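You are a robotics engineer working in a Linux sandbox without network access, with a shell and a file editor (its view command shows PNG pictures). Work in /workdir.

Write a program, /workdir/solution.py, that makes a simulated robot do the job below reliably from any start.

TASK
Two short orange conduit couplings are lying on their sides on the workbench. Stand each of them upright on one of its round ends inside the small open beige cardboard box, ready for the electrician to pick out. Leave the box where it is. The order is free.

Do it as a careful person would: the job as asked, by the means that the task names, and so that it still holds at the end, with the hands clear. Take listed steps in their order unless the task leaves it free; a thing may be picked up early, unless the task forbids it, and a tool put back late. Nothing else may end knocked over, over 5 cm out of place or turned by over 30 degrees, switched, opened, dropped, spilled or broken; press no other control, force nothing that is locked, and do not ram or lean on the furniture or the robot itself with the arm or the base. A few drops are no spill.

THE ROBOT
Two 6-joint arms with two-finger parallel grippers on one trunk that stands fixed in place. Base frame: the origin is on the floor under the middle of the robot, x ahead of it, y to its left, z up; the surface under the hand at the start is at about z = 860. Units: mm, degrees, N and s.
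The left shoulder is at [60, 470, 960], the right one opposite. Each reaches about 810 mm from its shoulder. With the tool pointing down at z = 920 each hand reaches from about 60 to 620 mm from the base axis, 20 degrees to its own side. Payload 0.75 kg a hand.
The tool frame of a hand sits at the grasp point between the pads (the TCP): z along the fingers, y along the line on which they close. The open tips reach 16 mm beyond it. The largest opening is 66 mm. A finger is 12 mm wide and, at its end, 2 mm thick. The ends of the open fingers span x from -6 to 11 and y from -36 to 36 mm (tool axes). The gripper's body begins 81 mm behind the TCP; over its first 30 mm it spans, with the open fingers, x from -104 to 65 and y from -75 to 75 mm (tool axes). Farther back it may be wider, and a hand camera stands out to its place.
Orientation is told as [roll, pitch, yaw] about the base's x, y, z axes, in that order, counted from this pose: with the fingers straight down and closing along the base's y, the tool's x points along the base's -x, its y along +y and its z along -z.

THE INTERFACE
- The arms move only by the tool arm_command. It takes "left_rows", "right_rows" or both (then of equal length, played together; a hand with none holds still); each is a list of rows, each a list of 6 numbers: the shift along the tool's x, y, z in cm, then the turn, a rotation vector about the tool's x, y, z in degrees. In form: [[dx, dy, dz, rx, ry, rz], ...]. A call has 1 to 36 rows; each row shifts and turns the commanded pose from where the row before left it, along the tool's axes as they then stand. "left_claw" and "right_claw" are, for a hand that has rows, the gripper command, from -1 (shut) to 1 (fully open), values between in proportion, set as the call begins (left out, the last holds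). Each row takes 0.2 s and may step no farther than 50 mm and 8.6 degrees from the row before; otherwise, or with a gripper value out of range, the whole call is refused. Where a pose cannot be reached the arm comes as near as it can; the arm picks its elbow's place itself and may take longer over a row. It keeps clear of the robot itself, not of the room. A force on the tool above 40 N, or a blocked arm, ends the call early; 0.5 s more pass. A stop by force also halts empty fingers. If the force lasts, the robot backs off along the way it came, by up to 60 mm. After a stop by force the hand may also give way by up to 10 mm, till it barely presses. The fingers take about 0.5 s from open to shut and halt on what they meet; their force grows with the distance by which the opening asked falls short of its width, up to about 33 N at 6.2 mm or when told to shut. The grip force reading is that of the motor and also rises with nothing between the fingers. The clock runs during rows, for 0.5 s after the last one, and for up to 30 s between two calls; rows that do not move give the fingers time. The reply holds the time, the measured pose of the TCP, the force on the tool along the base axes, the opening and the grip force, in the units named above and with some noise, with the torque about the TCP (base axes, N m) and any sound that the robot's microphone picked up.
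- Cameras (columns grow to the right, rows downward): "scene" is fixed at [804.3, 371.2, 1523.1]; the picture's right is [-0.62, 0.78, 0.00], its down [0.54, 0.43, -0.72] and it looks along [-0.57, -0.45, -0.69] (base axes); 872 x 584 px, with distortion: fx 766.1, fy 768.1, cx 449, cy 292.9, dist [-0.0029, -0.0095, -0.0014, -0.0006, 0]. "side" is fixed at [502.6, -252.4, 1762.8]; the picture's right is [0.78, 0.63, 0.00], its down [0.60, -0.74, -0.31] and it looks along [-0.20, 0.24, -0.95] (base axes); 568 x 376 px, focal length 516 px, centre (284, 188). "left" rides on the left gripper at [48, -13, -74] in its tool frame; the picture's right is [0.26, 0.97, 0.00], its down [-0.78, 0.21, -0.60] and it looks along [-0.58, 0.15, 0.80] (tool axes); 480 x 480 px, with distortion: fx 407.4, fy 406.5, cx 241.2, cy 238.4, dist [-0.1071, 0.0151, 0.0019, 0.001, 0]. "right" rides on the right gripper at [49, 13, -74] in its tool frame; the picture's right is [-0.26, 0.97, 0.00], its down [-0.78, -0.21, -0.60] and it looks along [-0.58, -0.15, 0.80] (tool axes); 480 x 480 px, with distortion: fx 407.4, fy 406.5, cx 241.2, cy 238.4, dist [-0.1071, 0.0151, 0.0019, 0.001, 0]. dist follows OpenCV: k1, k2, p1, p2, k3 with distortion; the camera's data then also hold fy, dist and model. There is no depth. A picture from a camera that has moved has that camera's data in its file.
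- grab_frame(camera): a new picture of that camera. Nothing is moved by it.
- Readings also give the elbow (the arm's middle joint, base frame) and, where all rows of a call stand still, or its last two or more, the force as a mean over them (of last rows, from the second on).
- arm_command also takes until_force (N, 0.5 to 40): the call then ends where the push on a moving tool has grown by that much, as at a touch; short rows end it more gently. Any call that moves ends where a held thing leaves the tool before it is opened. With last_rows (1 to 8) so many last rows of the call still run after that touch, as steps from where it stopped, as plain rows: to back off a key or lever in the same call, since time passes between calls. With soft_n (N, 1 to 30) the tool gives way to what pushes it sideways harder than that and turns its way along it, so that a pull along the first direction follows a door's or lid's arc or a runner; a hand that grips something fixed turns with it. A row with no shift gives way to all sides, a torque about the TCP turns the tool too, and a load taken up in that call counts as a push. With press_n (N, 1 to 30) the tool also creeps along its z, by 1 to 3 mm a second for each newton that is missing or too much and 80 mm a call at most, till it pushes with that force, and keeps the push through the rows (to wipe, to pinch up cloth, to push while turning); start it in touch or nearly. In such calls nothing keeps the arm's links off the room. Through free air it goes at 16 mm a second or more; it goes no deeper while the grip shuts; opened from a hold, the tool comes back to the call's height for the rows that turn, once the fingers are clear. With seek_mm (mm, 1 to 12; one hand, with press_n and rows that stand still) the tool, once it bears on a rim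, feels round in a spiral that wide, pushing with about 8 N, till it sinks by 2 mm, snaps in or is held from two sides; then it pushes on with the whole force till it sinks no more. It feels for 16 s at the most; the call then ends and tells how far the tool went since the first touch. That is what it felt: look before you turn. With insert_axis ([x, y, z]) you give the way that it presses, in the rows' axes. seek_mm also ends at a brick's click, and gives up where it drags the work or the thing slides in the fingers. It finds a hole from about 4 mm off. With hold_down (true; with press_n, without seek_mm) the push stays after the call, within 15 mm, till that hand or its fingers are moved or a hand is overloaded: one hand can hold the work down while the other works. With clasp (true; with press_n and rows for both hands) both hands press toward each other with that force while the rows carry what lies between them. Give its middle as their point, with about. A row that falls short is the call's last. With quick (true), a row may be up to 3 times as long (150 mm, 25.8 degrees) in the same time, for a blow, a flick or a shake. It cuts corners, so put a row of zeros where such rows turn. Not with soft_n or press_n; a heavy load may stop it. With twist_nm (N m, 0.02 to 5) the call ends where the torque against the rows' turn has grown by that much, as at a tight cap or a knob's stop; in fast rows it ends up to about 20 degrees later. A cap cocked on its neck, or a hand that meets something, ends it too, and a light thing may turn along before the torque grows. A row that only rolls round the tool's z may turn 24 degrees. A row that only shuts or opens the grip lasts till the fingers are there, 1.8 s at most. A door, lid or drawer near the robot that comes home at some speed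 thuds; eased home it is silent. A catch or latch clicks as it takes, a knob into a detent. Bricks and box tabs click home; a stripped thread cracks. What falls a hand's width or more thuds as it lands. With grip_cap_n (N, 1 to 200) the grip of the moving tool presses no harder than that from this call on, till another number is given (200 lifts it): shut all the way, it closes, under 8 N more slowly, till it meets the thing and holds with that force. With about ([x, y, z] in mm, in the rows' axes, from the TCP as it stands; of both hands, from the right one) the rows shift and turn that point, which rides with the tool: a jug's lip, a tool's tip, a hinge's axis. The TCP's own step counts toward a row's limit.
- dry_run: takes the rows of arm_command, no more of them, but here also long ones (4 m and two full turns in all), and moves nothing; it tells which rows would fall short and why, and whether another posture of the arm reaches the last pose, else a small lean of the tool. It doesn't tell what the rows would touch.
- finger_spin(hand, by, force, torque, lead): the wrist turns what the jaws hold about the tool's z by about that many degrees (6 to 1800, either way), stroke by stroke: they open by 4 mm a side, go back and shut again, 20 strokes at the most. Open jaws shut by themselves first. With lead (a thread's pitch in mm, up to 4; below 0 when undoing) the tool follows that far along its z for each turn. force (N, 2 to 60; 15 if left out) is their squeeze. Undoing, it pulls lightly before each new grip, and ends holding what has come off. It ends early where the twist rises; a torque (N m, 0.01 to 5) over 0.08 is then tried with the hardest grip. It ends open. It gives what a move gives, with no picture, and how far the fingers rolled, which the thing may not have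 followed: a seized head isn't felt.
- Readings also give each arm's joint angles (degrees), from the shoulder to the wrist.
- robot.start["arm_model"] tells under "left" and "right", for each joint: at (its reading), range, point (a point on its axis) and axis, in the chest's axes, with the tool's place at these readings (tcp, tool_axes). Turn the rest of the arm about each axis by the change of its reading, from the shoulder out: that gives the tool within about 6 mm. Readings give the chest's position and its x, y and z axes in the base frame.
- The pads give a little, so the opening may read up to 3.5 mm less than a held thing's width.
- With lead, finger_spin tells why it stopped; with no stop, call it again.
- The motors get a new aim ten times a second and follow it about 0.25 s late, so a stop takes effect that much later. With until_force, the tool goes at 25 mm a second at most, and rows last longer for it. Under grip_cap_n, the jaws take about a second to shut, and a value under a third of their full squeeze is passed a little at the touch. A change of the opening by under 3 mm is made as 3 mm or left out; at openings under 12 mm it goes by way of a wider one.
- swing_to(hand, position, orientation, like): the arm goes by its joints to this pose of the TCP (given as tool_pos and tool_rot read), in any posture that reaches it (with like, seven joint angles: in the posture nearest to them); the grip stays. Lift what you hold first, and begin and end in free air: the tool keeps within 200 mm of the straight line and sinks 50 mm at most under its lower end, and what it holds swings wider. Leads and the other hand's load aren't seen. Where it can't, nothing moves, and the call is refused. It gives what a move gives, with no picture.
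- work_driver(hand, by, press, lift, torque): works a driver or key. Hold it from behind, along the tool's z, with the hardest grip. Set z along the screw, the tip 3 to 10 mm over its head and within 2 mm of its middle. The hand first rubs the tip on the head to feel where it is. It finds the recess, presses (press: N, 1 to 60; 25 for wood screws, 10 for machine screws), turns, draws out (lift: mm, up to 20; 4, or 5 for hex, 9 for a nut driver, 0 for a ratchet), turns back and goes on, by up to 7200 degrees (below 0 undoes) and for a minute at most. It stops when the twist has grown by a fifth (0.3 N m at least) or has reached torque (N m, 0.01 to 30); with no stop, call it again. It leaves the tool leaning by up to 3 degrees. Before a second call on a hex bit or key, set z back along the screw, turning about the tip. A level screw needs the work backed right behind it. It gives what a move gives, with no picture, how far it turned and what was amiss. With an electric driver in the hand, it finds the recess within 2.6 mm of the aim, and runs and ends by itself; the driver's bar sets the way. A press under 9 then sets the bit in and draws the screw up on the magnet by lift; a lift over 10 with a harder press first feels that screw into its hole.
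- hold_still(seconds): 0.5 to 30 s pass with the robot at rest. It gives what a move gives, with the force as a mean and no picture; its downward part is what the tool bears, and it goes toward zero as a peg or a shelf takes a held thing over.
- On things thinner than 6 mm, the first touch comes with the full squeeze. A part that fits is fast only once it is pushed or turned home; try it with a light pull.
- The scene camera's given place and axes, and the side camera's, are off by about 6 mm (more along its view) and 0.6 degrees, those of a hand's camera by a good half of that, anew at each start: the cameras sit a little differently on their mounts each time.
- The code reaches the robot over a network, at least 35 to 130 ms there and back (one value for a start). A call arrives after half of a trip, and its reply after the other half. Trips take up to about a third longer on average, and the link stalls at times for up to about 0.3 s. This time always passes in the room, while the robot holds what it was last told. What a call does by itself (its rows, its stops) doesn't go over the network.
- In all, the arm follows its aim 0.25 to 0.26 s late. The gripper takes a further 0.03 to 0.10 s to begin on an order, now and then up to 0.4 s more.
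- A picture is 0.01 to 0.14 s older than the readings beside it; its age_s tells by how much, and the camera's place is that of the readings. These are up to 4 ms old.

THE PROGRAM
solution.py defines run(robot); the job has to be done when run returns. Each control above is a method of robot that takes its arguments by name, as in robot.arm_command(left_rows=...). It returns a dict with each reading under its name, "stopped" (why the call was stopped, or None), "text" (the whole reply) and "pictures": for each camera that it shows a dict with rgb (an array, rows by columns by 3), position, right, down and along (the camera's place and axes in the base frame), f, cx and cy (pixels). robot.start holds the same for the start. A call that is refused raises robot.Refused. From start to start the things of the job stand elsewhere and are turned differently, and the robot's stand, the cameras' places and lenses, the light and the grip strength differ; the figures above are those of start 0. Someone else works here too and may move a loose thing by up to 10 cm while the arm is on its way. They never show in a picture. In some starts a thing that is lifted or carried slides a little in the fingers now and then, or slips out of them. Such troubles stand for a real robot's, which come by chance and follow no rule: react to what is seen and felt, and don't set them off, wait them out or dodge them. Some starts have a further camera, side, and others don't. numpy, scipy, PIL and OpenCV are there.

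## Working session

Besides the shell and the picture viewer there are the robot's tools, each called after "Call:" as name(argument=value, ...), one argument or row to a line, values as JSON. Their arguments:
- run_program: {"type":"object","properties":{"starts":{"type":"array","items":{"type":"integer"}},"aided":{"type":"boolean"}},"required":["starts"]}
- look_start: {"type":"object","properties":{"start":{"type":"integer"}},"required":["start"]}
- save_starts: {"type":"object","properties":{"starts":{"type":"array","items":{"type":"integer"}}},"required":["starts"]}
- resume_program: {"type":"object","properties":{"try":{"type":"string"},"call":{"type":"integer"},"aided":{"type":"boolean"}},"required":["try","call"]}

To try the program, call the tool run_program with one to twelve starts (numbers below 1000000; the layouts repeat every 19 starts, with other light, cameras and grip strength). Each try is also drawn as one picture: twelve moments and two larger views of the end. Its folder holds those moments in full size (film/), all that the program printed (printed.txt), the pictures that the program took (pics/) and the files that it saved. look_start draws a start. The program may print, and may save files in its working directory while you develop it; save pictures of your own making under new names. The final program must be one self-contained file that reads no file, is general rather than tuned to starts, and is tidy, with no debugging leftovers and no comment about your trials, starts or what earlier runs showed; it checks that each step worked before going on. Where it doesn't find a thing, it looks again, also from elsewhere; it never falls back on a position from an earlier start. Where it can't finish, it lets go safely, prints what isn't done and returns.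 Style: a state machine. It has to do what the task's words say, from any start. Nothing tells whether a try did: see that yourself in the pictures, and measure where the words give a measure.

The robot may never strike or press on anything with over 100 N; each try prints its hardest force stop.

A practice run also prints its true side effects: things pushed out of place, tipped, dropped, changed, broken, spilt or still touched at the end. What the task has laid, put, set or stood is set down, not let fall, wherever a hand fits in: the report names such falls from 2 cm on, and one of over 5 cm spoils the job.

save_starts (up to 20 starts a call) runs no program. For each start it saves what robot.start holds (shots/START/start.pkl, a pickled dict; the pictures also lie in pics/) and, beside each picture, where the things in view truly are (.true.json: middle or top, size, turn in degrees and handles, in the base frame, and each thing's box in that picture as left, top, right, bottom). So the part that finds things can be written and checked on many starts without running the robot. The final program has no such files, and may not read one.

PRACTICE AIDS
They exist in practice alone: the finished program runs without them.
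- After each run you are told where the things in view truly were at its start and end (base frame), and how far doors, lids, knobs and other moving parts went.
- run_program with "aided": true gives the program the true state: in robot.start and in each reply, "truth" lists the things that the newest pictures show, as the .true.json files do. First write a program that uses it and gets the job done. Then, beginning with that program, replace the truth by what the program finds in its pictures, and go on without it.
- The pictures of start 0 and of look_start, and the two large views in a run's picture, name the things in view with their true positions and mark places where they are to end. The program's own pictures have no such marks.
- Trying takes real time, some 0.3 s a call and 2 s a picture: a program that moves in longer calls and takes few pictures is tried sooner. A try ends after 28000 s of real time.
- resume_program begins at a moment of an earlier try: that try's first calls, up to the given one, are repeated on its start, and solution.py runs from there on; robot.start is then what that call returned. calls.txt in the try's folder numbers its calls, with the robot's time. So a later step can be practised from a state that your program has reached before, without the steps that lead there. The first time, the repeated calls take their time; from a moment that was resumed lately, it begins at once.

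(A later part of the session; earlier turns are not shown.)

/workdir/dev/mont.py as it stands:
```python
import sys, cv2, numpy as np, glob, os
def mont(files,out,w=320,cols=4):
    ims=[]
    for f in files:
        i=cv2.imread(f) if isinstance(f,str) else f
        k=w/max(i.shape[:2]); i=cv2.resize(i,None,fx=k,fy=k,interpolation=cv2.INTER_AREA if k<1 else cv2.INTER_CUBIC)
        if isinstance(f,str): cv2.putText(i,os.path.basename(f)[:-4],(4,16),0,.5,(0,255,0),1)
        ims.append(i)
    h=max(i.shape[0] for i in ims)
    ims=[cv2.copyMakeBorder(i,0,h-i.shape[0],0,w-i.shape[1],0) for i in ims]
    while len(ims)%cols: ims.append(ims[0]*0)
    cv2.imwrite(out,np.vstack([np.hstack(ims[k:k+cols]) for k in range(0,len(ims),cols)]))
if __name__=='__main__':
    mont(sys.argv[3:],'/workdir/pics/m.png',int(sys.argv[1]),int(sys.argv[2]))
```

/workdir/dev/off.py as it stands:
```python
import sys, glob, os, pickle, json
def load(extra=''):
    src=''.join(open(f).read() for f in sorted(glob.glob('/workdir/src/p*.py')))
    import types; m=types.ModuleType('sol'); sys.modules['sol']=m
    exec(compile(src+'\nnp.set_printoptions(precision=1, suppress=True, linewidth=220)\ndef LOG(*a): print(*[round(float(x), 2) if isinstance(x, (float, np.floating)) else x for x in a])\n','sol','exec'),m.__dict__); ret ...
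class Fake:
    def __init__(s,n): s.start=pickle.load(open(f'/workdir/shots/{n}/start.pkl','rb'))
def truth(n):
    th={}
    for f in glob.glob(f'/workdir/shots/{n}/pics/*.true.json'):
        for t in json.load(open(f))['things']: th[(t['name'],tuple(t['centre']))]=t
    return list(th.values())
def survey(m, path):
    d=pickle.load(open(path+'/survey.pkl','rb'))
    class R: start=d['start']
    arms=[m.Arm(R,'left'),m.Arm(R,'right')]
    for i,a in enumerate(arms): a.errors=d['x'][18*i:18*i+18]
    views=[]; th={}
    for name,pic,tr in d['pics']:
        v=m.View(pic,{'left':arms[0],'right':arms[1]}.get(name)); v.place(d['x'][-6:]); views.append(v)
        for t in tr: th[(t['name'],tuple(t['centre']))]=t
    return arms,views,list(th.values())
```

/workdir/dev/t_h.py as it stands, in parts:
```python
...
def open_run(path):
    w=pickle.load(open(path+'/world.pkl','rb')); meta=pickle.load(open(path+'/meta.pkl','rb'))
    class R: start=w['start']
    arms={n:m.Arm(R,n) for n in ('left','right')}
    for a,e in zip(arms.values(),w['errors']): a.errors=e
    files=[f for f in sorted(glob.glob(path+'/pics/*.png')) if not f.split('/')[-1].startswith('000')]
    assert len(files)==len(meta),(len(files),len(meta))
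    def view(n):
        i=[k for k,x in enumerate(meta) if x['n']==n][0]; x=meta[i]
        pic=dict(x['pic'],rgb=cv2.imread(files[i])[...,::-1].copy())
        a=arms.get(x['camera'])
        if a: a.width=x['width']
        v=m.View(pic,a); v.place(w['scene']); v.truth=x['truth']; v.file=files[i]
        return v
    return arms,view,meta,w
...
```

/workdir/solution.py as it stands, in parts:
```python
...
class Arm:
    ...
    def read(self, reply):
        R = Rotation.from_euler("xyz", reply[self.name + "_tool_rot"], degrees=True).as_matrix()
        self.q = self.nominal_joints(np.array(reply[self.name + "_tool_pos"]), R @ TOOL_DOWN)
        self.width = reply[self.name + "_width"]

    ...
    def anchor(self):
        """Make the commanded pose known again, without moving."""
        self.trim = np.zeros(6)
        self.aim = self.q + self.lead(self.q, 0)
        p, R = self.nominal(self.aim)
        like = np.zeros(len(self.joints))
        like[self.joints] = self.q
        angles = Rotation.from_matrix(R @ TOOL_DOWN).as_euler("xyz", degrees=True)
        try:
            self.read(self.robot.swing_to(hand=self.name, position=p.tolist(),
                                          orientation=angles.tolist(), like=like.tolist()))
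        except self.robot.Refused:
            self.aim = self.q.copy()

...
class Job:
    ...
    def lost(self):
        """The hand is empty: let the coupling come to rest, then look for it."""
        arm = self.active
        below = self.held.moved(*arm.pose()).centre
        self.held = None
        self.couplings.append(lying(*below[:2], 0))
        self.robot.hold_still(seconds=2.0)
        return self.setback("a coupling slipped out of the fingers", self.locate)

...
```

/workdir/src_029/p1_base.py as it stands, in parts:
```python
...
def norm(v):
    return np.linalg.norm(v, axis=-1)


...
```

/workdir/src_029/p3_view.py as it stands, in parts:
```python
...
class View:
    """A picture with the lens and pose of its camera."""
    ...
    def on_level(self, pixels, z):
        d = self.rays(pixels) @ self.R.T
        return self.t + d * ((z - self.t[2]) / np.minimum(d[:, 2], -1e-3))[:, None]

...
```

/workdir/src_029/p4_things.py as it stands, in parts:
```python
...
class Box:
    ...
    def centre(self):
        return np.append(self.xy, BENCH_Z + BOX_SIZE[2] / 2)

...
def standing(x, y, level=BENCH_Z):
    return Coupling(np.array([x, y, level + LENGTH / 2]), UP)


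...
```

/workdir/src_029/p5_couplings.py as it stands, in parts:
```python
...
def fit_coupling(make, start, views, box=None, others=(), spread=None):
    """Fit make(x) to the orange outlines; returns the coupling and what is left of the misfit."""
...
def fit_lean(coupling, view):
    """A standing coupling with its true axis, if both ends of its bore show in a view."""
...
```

Call:
run_program(
  starts=[8010,8011,8012,8013,8014,8015,8016,8017,8018],
  aided=false,
)

```text
start 8010: the program ran to its end; ended at 282 s after 155 calls; force stops 0; side effects: none; picture: runs/031_start8010/film.png
truly, at the start (base frame, mm): conduit coupling middle [395.0, -196.0, 873.0], turned 30.0 degrees; small open box middle [531.0, 1.0, 885.0], turned -58.0 degrees; conduit coupling middle [485.0, 155.0, 873.0], turned 54.0 degrees; cordless drill direction switch middle [570.0, -75.0, 896.0], turned to 0.0 degrees (shut 0.0, open 40.0); cordless drill middle [577.0, -174.0, 891.0], turned 0.0 degrees; battery charger middle [450.0, -390.0, 889.0], turned -180.0 degrees; cordless drill trigger middle [608.0, -170.0, 891.0], slid to -0.0 (shut 0.0, open 7.0); battery pack middle [574.0, -285.0, 891.0], turned 0.0 degrees
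truly, at the end (base frame, mm): conduit coupling middle [523.0, -14.0, 886.0], turned -113.0 degrees; small open box middle [531.0, 1.0, 885.0], turned -58.0 degrees; conduit coupling middle [536.0, 21.0, 886.0], turned -53.0 degrees; battery charger cord middle [398.0, -542.0, 894.0]; battery charger middle [450.0, -390.0, 889.0], turned -180.0 degrees; battery pack middle [574.0, -285.0, 891.0], turned 0.0 degrees
truly, parts that move: cordless drill direction switch turns from 0 (shut) to 40 (open) degrees: 0 at the start, 0 to 0 on the way, 0 at the end; cordless drill trigger slides from 0 (shut) to 7 (open) mm: -0 at the start, -0 to -0 on the way, -0 at the end; cordless drill chuck turns from 0 (shut) to 360 (open) degrees: 0 at the start, 0 to 0 on the way, 0 at the end; impact driver direction switch turns from 0 (shut) to 40 (open) degrees: 0 at the start, 0 to 0 on the way, 0 at the end; pack one charge check button slides from 0 (shut) to 4 (open) mm: -0 at the start, -0 to -0 on the way, -0 at the end; brad nailer trigger slides from 0 (shut) to 7 (open) mm: -0 at the start, -0 to -0 on the way, -0 at the end; nailer safety nose slides from 0 (shut) to 6 (open) mm: -0 at the start, -0 to -0 on the way, -0 at the end; glue stick slides from 0 (shut) to 50 (open) mm: 0 at the start, 0 to 0 on the way, 0 at the end
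Both couplings stand upright in the box.

start 8011: the program ran to its end; ended at 280 s after 154 calls; force stops 0; side effects: none; picture: runs/031_start8011/film.png
truly, at the start (base frame, mm): conduit coupling middle [602.0, 52.0, 873.0], turned 98.0 degrees; small open box middle [429.0, 198.0, 885.0], turned 115.0 degrees; conduit coupling middle [591.0, 237.0, 873.0], turned 158.0 degrees; battery charger plug middle [425.0, -538.0, 1020.0], turned -180.0 degrees; battery charger cord middle [448.0, -492.0, 894.0]; battery charger middle [500.0, -340.0, 889.0], turned -180.0 degrees
truly, at the end (base frame, mm): conduit coupling middle [424.0, 211.0, 886.0], turned 158.0 degrees; small open box middle [429.0, 198.0, 885.0], turned 115.0 degrees; conduit coupling middle [437.0, 179.0, 886.0], turned -160.0 degrees; battery charger plug middle [425.0, -538.0, 1020.0], turned -180.0 degrees; battery charger cord middle [448.0, -492.0, 894.0]; battery charger middle [500.0, -340.0, 889.0], turned -180.0 degrees
truly, parts that move: cordless drill direction switch turns from 0 (shut) to 40 (open) degrees: 0 at the start, 0 to 0 on the way, 0 at the end; cordless drill chuck turns from 0 (shut) to 360 (open) degrees: 0 at the start, 0 to 0 on the way, 0 at the end; cordless drill trigger slides from 0 (shut) to 7 (open) mm: -0 at the start, -0 to -0 on the way, -0 at the end; impact driver direction switch turns from 0 (shut) to 40 (open) degrees: 0 at the start, 0 to 0 on the way, 0 at the end; nailer safety nose slides from 0 (shut) to 6 (open) mm: -0 at the start, -0 to -0 on the way, -0 at the end
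Both couplings stand upright in the box.

start 8012: the program ran to its end; ended at 332 s after 183 calls; force stops 0; side effects: none; picture: runs/031_start8012/film.png
truly, at the start (base frame, mm): conduit coupling middle [485.0, 73.0, 873.0], turned -177.0 degrees; small open box middle [363.0, 135.0, 885.0], turned -90.0 degrees; conduit coupling middle [505.0, 230.0, 873.0], turned -133.0 degrees; cordless drill direction switch middle [570.0, -25.0, 896.0], turned to 0.0 degrees (shut 0.0, open 40.0); cordless drill middle [577.0, -124.0, 891.0], turned 0.0 degrees; cordless drill trigger middle [608.0, -120.0, 891.0], slid to -0.0 (shut 0.0, open 7.0); battery pack middle [574.0, -235.0, 891.0], turned 0.0 degrees; battery charger middle [450.0, -340.0, 889.0], turned -180.0 degrees; cordless drill chuck middle [665.0, -70.0, 891.0], turned to 0.0 degrees (shut 0.0, open 360.0); pack one charge check button middle [629.0, -236.0, 879.0], slid to -0.0 (shut 0.0, open 4.0)
truly, at the end (base frame, mm): conduit coupling middle [365.0, 154.0, 886.0], turned 159.0 degrees; small open box middle [363.0, 134.0, 885.0], turned -90.0 degrees; conduit coupling middle [364.0, 118.0, 886.0], turned -15.0 degrees; battery charger plug middle [375.0, -538.0, 1020.0], turned -180.0 degrees; battery charger cord middle [398.0, -492.0, 894.0]; battery charger middle [450.0, -340.0, 889.0], turned -180.0 degrees; battery pack middle [574.0, -235.0, 891.0], turned 0.0 degrees
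truly, parts that move: cordless drill direction switch turns from 0 (shut) to 40 (open) degrees: 0 at the start, 0 to 0 on the way, 0 at the end; cordless drill trigger slides from 0 (shut) to 7 (open) mm: -0 at the start, -0 to -0 on the way, -0 at the end; cordless drill chuck turns from 0 (shut) to 360 (open) degrees: 0 at the start, 0 to 0 on the way, 0 at the end; pack one charge check button slides from 0 (shut) to 4 (open) mm: -0 at the start, -0 to -0 on the way, -0 at the end; brad nailer trigger slides from 0 (shut) to 7 (open) mm: -0 at the start, -0 to -0 on the way, -0 at the end; nailer safety nose slides from 0 (shut) to 6 (open) mm: -0 at the start, -0 to -0 on the way, -0 at the end; impact driver direction switch turns from 0 (shut) to 40 (open) degrees: 0 at the start, 0 to 0 on the way, 0 at the end; glue stick slides from 0 (shut) to 50 (open) mm: 0 at the start, 0 to 0 on the way, 0 at the end
Both couplings stand upright in the box.

start 8013: the program ran to its end; ended at 278 s after 160 calls; force stops 0; side effects: none; picture: runs/031_start8013/film.png
truly, at the start (base frame, mm): conduit coupling middle [383.0, -112.0, 873.0], turned -37.0 degrees; small open box middle [425.0, -18.0, 885.0], turned -168.0 degrees; conduit coupling middle [516.0, 157.0, 873.0], turned -153.0 degrees; battery charger middle [500.0, -340.0, 889.0], turned -180.0 degrees; cordless drill middle [627.0, -124.0, 891.0], turned 0.0 degrees; cordless drill direction switch middle [620.0, -25.0, 896.0], turned to 0.0 degrees (shut 0.0, open 40.0); battery pack middle [624.0, -235.0, 891.0], turned 0.0 degrees; cordless drill trigger middle [658.0, -120.0, 891.0], slid to -0.0 (shut 0.0, open 7.0)
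truly, at the end (base frame, mm): conduit coupling middle [406.0, -23.0, 886.0], turned -84.0 degrees; small open box middle [425.0, -18.0, 885.0], turned -168.0 degrees; conduit coupling middle [439.0, -15.0, 886.0], turned -73.0 degrees; battery charger plug middle [425.0, -538.0, 1020.0], turned -180.0 degrees; battery charger cord middle [448.0, -492.0, 894.0]; battery charger middle [500.0, -340.0, 889.0], turned -180.0 degrees
truly, parts that move: cordless drill direction switch turns from 0 (shut) to 40 (open) degrees: 0 at the start, 0 to 0 on the way, 0 at the end; cordless drill trigger slides from 0 (shut) to 7 (open) mm: -0 at the start, -0 to -0 on the way, -0 at the end; cordless drill chuck turns from 0 (shut) to 360 (open) degrees: 0 at the start, 0 to 0 on the way, 0 at the end; impact driver direction switch turns from 0 (shut) to 40 (open) degrees: 0 at the start, 0 to 0 on the way, 0 at the end
Both couplings stand upright in the box.

start 8014: the program ran to its end; ended at 240 s after 142 calls; force stops 0; side effects: none; picture: runs/031_start8014/film.png
truly, at the start (base frame, mm): conduit coupling middle [423.0, -62.0, 873.0], turned -76.0 degrees; small open box middle [380.0, 158.0, 885.0], turned 108.0 degrees; conduit coupling middle [584.0, 182.0, 873.0], turned 133.0 degrees; cordless drill direction switch middle [570.0, -25.0, 896.0], turned to 0.0 degrees (shut 0.0, open 40.0); cordless drill middle [577.0, -124.0, 891.0], turned 0.0 degrees; battery charger middle [450.0, -340.0, 889.0], turned -180.0 degrees; cordless drill trigger middle [608.0, -120.0, 891.0], slid to -0.0 (shut 0.0, open 7.0); battery pack middle [574.0, -235.0, 891.0], turned 0.0 degrees; cordless drill chuck middle [665.0, -70.0,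 891.0], turned to 0.0 degrees (shut 0.0, open 360.0); pack one charge check button middle [629.0, -236.0, 879.0], slid to -0.0 (shut 0.0, open 4.0)
truly, at the end (base frame, mm): conduit coupling middle [387.0, 138.0, 886.0], turned 119.0 degrees; small open box middle [380.0, 158.0, 885.0], turned 109.0 degrees; conduit coupling middle [384.0, 174.0, 886.0], turned 60.0 degrees; battery charger plug middle [375.0, -538.0, 1020.0], turned -180.0 degrees; battery charger cord middle [398.0, -492.0, 894.0]; battery charger middle [450.0, -340.0, 889.0], turned -180.0 degrees; battery pack middle [574.0, -235.0, 891.0], turned 0.0 degrees
truly, parts that move: cordless drill direction switch turns from 0 (shut) to 40 (open) degrees: 0 at the start, 0 to 0 on the way, 0 at the end; cordless drill trigger slides from 0 (shut) to 7 (open) mm: -0 at the start, -0 to -0 on the way, -0 at the end; cordless drill chuck turns from 0 (shut) to 360 (open) degrees: 0 at the start, 0 to 0 on the way, 0 at the end; pack one charge check button slides from 0 (shut) to 4 (open) mm: -0 at the start, -0 to -0 on the way, -0 at the end; impact driver direction switch turns from 0 (shut) to 40 (open) degrees: 0 at the start, 0 to 0 on the way, 0 at the end; brad nailer trigger slides from 0 (shut) to 7 (open) mm: -0 at the start, -0 to -0 on the way, -0 at the end; nailer safety nose slides from 0 (shut) to 6 (open) mm: -0 at the start, -0 to -0 on the way, -0 at the end
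Both couplings stand upright in the box.

start 8015: the program ran to its end; ended at 302 s after 183 calls; force stops 0; side effects: none; picture: runs/031_start8015/film.png
truly, at the start (base frame, mm): conduit coupling middle [329.0, -82.0, 873.0], turned -25.0 degrees; small open box middle [433.0, 87.0, 885.0], turned 130.0 degrees; conduit coupling middle [566.0, -19.0, 873.0], turned 164.0 degrees; cordless drill direction switch middle [520.0, -125.0, 896.0], turned to 0.0 degrees (shut 0.0, open 40.0); cordless drill middle [527.0, -224.0, 891.0], turned 0.0 degrees; cordless drill trigger middle [558.0, -220.0, 891.0], slid to -0.0 (shut 0.0, open 7.0); battery pack middle [524.0, -335.0, 891.0], turned 0.0 degrees; cordless drill chuck middle [615.0, -170.0, 891.0], turned to 0.0 degrees (shut 0.0, open 360.0); battery charger middle [400.0, -440.0, 889.0], turned -180.0 degrees; pack one charge check button middle [579.0, -336.0, 879.0], slid to -0.0 (shut 0.0, open 4.0)
truly, at the end (base frame, mm): conduit coupling middle [420.0, 102.0, 886.0], turned -67.0 degrees; small open box middle [434.0, 86.0, 885.0], turned 130.0 degrees; conduit coupling middle [443.0, 74.0, 886.0], turned 6.0 degrees; battery charger plug middle [325.0, -638.0, 1020.0], turned -180.0 degrees; battery charger middle [400.0, -440.0, 889.0], turned -180.0 degrees; battery charger cord middle [348.0, -592.0, 894.0]; battery pack middle [524.0, -335.0, 891.0], turned 0.0 degrees; cordless drill middle [527.0, -224.0, 891.0], turned 0.0 degrees; pack one charge check button middle [579.0, -336.0, 879.0], slid to -0.0 (shut 0.0, open 4.0); cordless drill trigger middle [558.0, -220.0, 891.0], slid to -0.0 (shut 0.0, open 7.0); cordless drill direction switch middle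 [520.0, -125.0, 896.0], turned to 0.0 degrees (shut 0.0, open 40.0); brad nailer middle [650.0, -469.0, 891.0], turned 0.0 degrees
truly, parts that move: cordless drill direction switch turns from 0 (shut) to 40 (open) degrees: 0 at the start, 0 to 0 on the way, 0 at the end; cordless drill trigger slides from 0 (shut) to 7 (open) mm: -0 at the start, -0 to -0 on the way, -0 at the end; cordless drill chuck turns from 0 (shut) to 360 (open) degrees: 0 at the start, 0 to 0 on the way, 0 at the end; pack one charge check button slides from 0 (shut) to 4 (open) mm: -0 at the start, -0 to -0 on the way, -0 at the end; impact driver direction switch turns from 0 (shut) to 40 (open) degrees: 0 at the start, 0 to 0 on the way, 0 at the end; brad nailer trigger slides from 0 (shut) to 7 (open) mm: -0 at the start, -0 to -0 on the way, -0 at the end; nailer safety nose slides from 0 (shut) to 6 (open) mm: -0 at the start, -0 to -0 on the way, -0 at the end; impact driver trigger slides from 0 (shut) to 7 (open) mm: -0 at the start, -0 to -0 on the way, -0 at the end
Both couplings stand upright in the box.

start 8016: the program ran to its end; ended at 256 s after 147 calls; force stops 0; side effects: none; picture: runs/031_start8016/film.png
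truly, at the start (base frame, mm): conduit coupling middle [338.0, -79.0, 873.0], turned -96.0 degrees; small open box middle [446.0, 110.0, 885.0], turned 69.0 degrees; conduit coupling middle [710.0, 203.0, 873.0], turned 142.0 degrees; cordless drill direction switch middle [570.0, -25.0, 896.0], turned to 0.0 degrees (shut 0.0, open 40.0); cordless drill middle [577.0, -124.0, 891.0], turned 0.0 degrees; cordless drill trigger middle [608.0, -120.0, 891.0], slid to -0.0 (shut 0.0, open 7.0); battery charger middle [450.0, -340.0, 889.0], turned -180.0 degrees; battery pack middle [574.0, -235.0, 891.0], turned 0.0 degrees; cordless drill chuck middle [665.0, -70.0, 891.0], turned to 0.0 degrees (shut 0.0, open 360.0); pack one charge check button middle [629.0, -236.0, 879.0], slid to -0.0 (shut 0.0, open 4.0)
truly, at the end (base frame, mm): conduit coupling middle [457.0, 97.0, 886.0], turned -88.0 degrees; small open box middle [446.0, 110.0, 885.0], turned 69.0 degrees; conduit coupling middle [437.0, 120.0, 886.0], turned -75.0 degrees; battery charger plug middle [375.0, -538.0, 1020.0], turned -180.0 degrees; battery charger cord middle [398.0, -492.0, 894.0]; battery charger middle [450.0, -340.0, 889.0], turned -180.0 degrees; battery pack middle [574.0, -235.0, 891.0], turned 0.0 degrees
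truly, parts that move: cordless drill direction switch turns from 0 (shut) to 40 (open) degrees: 0 at the start, 0 to 0 on the way, 0 at the end; cordless drill trigger slides from 0 (shut) to 7 (open) mm: -0 at the start, -0 to -0 on the way, -0 at the end; cordless drill chuck turns from 0 (shut) to 360 (open) degrees: 0 at the start, 0 to 0 on the way, 0 at the end; pack one charge check button slides from 0 (shut) to 4 (open) mm: -0 at the start, -0 to -0 on the way, -0 at the end; impact driver direction switch turns from 0 (shut) to 40 (open) degrees: 0 at the start, 0 to 0 on the way, 0 at the end; brad nailer trigger slides from 0 (shut) to 7 (open) mm: -0 at the start, -0 to -0 on the way, -0 at the end; nailer safety nose slides from 0 (shut) to 6 (open) mm: -0 at the start, -0 to -0 on the way, -0 at the end; impact driver chuck turns from 0 (shut) to 360 (open) degrees: 0 at the start, 0 to 0 on the way, 0 at the end
Both couplings stand upright in the box.

start 8017: the program ran to its end; ended at 232 s after 130 calls; force stops 0; side effects: none; picture: runs/031_start8017/film.png
truly, at the start (base frame, mm): conduit coupling middle [388.0, -39.0, 873.0], turned 138.0 degrees; small open box middle [500.0, 34.0, 885.0], turned 177.0 degrees; conduit coupling middle [640.0, 89.0, 873.0], turned -38.0 degrees; cordless drill direction switch middle [620.0, -125.0, 896.0], turned to 0.0 degrees (shut 0.0, open 40.0); cordless drill middle [627.0, -224.0, 891.0], turned 0.0 degrees
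truly, at the end (base frame, mm): conduit coupling middle [513.0, 18.0, 886.0], turned 162.0 degrees; small open box middle [500.0, 34.0, 885.0], turned 177.0 degrees; conduit coupling middle [485.0, 35.0, 886.0], turned 131.0 degrees; battery charger middle [500.0, -440.0, 889.0], turned -180.0 degrees; battery charger cord middle [448.0, -592.0, 894.0]; battery pack middle [624.0, -335.0, 891.0], turned 0.0 degrees
truly, parts that move: cordless drill direction switch turns from 0 (shut) to 40 (open) degrees: 0 at the start, 0 to 0 on the way, 0 at the end; cordless drill chuck turns from 0 (shut) to 360 (open) degrees: 0 at the start, 0 to 0 on the way, 0 at the end; cordless drill trigger slides from 0 (shut) to 7 (open) mm: -0 at the start, -0 to -0 on the way, -0 at the end; pack one charge check button slides from 0 (shut) to 4 (open) mm: -0 at the start, -0 to -0 on the way, -0 at the end; brad nailer trigger slides from 0 (shut) to 7 (open) mm: -0 at the start, -0 to -0 on the way, -0 at the end; nailer safety nose slides from 0 (shut) to 6 (open) mm: -0 at the start, -0 to -0 on the way, -0 at the end; impact driver direction switch turns from 0 (shut) to 40 (open) degrees: 0 at the start, 0 to 0 on the way, 0 at the end; impact driver chuck turns from 0 (shut) to 360 (open) degrees: 0 at the start, 0 to 0 on the way, 0 at the end
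Both couplings stand upright in the box.

start 8018: the program ran to its end; ended at 292 s after 144 calls; force stops 0; side effects: none; picture: runs/031_start8018/film.png
truly, at the start (base frame, mm): conduit coupling middle [423.0, -236.0, 873.0], turned -9.0 degrees; small open box middle [502.0, -5.0, 885.0], turned -106.0 degrees; conduit coupling middle [469.0, 181.0, 873.0], turned 95.0 degrees; cordless drill middle [527.0, -174.0, 891.0], turned 0.0 degrees; cordless drill direction switch middle [520.0, -75.0, 896.0], turned to 0.0 degrees (shut 0.0, open 40.0); battery charger middle [400.0, -390.0, 889.0], turned -180.0 degrees; battery pack middle [524.0, -285.0, 891.0], turned 0.0 degrees; cordless drill trigger middle [558.0, -170.0, 891.0], slid to -0.0 (shut 0.0, open 7.0); pack one charge check button middle [579.0, -286.0, 879.0], slid to -0.0 (shut 0.0, open 4.0); cordless drill chuck middle [615.0, -120.0, 891.0], turned to 0.0 degrees (shut 0.0, open 360.0); battery charger plug middle [325.0, -588.0, 1020.0], turned -180.0 degrees; battery charger cord middle [348.0, -542.0, 894.0]; brad nailer middle [650.0, -419.0, 891.0], turned 0.0 degrees
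truly, at the end (base frame, mm): conduit coupling middle [493.0, 7.0, 886.0], turned 9.0 degrees; small open box middle [501.0, -5.0, 885.0], turned -106.0 degrees; conduit coupling middle [511.0, -23.0, 886.0], turned -22.0 degrees; battery charger plug middle [325.0, -588.0, 1020.0], turned -180.0 degrees; battery charger cord middle [348.0, -542.0, 894.0]; battery charger middle [400.0, -390.0, 889.0], turned -180.0 degrees; battery pack middle [524.0, -285.0, 891.0], turned 0.0 degrees; pack one charge check button middle [579.0, -286.0, 879.0], slid to -0.0 (shut 0.0, open 4.0); cordless drill middle [527.0, -174.0, 891.0], turned 0.0 degrees; battery pack middle [624.0, -515.0, 891.0], turned 0.0 degrees; brad nailer middle [650.0, -419.0, 891.0], turned 0.0 degrees; cordless drill trigger middle [558.0, -170.0, 891.0], slid to -0.0 (shut 0.0, open 7.0)
truly, parts that move: cordless drill direction switch turns from 0 (shut) to 40 (open) degrees: 0 at the start, 0 to 0 on the way, 0 at the end; cordless drill trigger slides from 0 (shut) to 7 (open) mm: -0 at the start, -0 to -0 on the way, -0 at the end; pack one charge check button slides from 0 (shut) to 4 (open) mm: -0 at the start, -0 to -0 on the way, -0 at the end; cordless drill chuck turns from 0 (shut) to 360 (open) degrees: 0 at the start, 0 to 0 on the way, 0 at the end; impact driver direction switch turns from 0 (shut) to 40 (open) degrees: 0 at the start, 0 to 0 on the way, 0 at the end; brad nailer trigger slides from 0 (shut) to 7 (open) mm: -0 at the start, -0 to -0 on the way, -0 at the end; nailer safety nose slides from 0 (shut) to 6 (open) mm: -0 at the start, -0 to -0 on the way, -0 at the end; impact driver trigger slides from 0 (shut) to 7 (open) mm: -0 at the start, -0 to -0 on the way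, -0 at the end
Both couplings stand upright in the box.
```

```bash
cd /workdir && python3 - <<'E'
import sys,glob,cv2,numpy as np
sys.path.insert(0,'dev')
from mont import mont
ims=[]
for d in sorted(glob.glob('runs/030_*')+glob.glob('runs/031_*')):
    f=sorted(glob.glob(d+'/pics/*.png'))[-1]
    im=cv2.imread(f); l=np.log(im.astype(float)+6)
    o=(l[...,2]-l[...,1]>0.55)&(im[...,2]>90)
    o[:60]=o[-60:]=False;o[:,:60]=o[:,-60:]=False
    y,x=np.nonzero(o); c=(float(np.median(x)),float(np.median(y)))
    im=cv2.resize(cv2.getRectSubPix(im,(260,260),c),(320,320))
    cv2.putText(im,d[-4:],(5,20),0,.6,(0,255,0),2); ims.append(im)
    calls=open(d+'/calls.txt').read()
    print(d[-4:],f[-13:],'hold_still',calls.count('hold_still'),'swing_to',calls.count('swing_to'),'same file',open(d+'/solution.py').read()==open('solution.py').read())
mont(ims,'pics/m.png',320,5)
E
```

```text
8000 /199_left.png hold_still 0 swing_to 2 same file True
8001 /229_left.png hold_still 0 swing_to 2 same file True
8002 /147_left.png hold_still 0 swing_to 2 same file True
8003 /186_left.png hold_still 0 swing_to 2 same file True
8004 /194_left.png hold_still 0 swing_to 2 same file True
8005 /210_left.png hold_still 0 swing_to 2 same file True
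8006 /164_left.png hold_still 0 swing_to 2 same file True
8007 271_right.png hold_still 0 swing_to 2 same file True
8008 /147_left.png hold_still 0 swing_to 2 same file True
8009 /187_left.png hold_still 0 swing_to 2 same file True
8010 180_right.png hold_still 0 swing_to 2 same file True
8011 /179_left.png hold_still 0 swing_to 2 same file True
8012 /209_left.png hold_still 0 swing_to 2 same file True
8013 183_right.png hold_still 0 swing_to 2 same file True
8014 /165_left.png hold_still 0 swing_to 2 same file True
8015 /209_left.png hold_still 0 swing_to 2 same file True
8016 /171_left.png hold_still 0 swing_to 2 same file True
8017 /152_left.png hold_still 0 swing_to 2 same file True
8018 170_right.png hold_still 0 swing_to 2 same file True
```

View /workdir/pics/m.png

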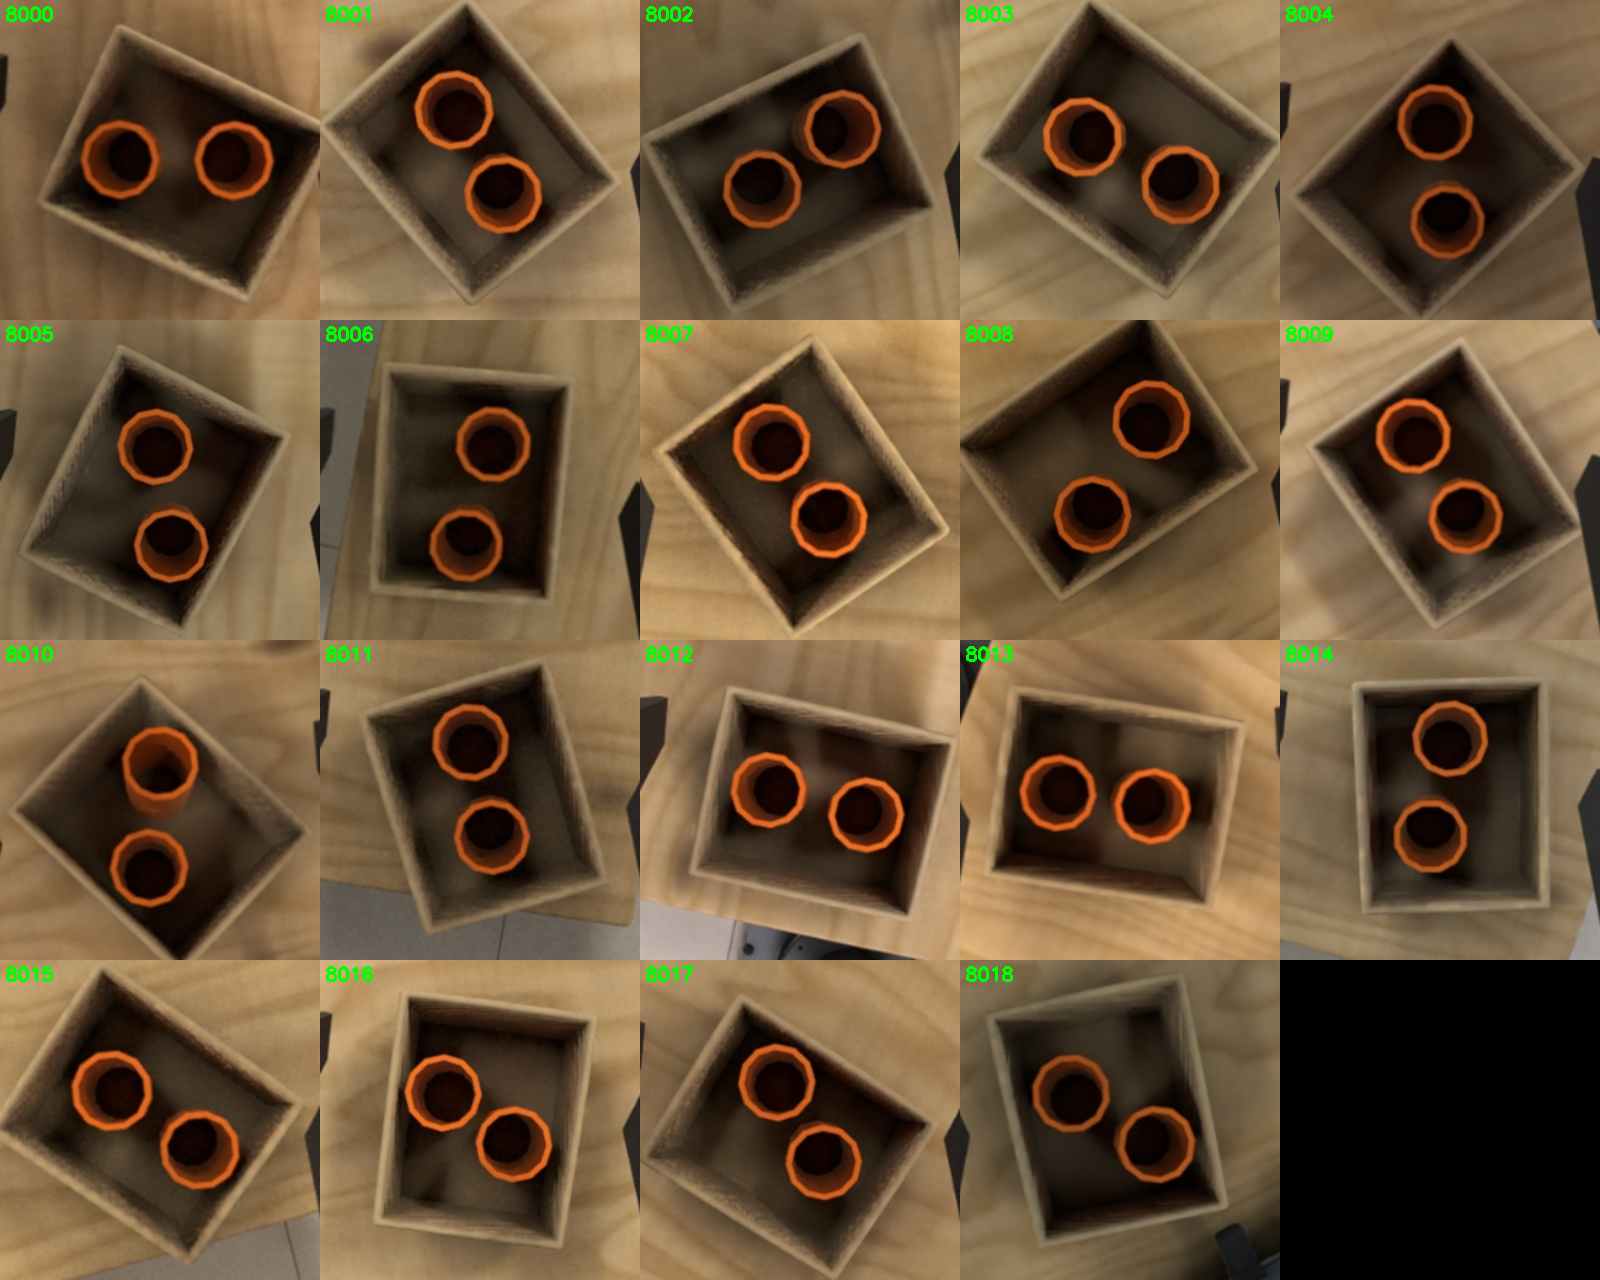

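```bash
cd /workdir && python3 - <<'E'
import json,numpy as np
j=json.load(open('runs/031_start8010/pics/180_right.json'))
t=np.array(j['position'])
for c in ([523,-14,909],[536,21,909]):
    d=t-c; print('sight from vertical %.1f deg'%np.degrees(np.arccos(d[2]/np.linalg.norm(d))))
import sys; sys.path.insert(0,'dev')
import cv2
from off import load
m=load()
j['rgb']=cv2.imread('runs/031_start8010/pics/180_right.png')[...,::-1].copy()
v=m.View(j)
for c in ([523,-14],[536,21]):
    s=m.standing(*c,m.FLOOR_Z)
    s=m.fit_coupling(lambda x:m.standing(*x,m.FLOOR_Z),m.standing(*v.on_level([[0,0]],909)[0,:2]).centre[:2]*0+c,[v])[0]
    m.fit_lean(s,v)
E
```

```text
sight from vertical 3.8 deg
sight from vertical 15.4 deg
  lean 1.8 sight 4.6 0.98 0.99
  lean 0.64 sight 16.72 0.97 0.96
```

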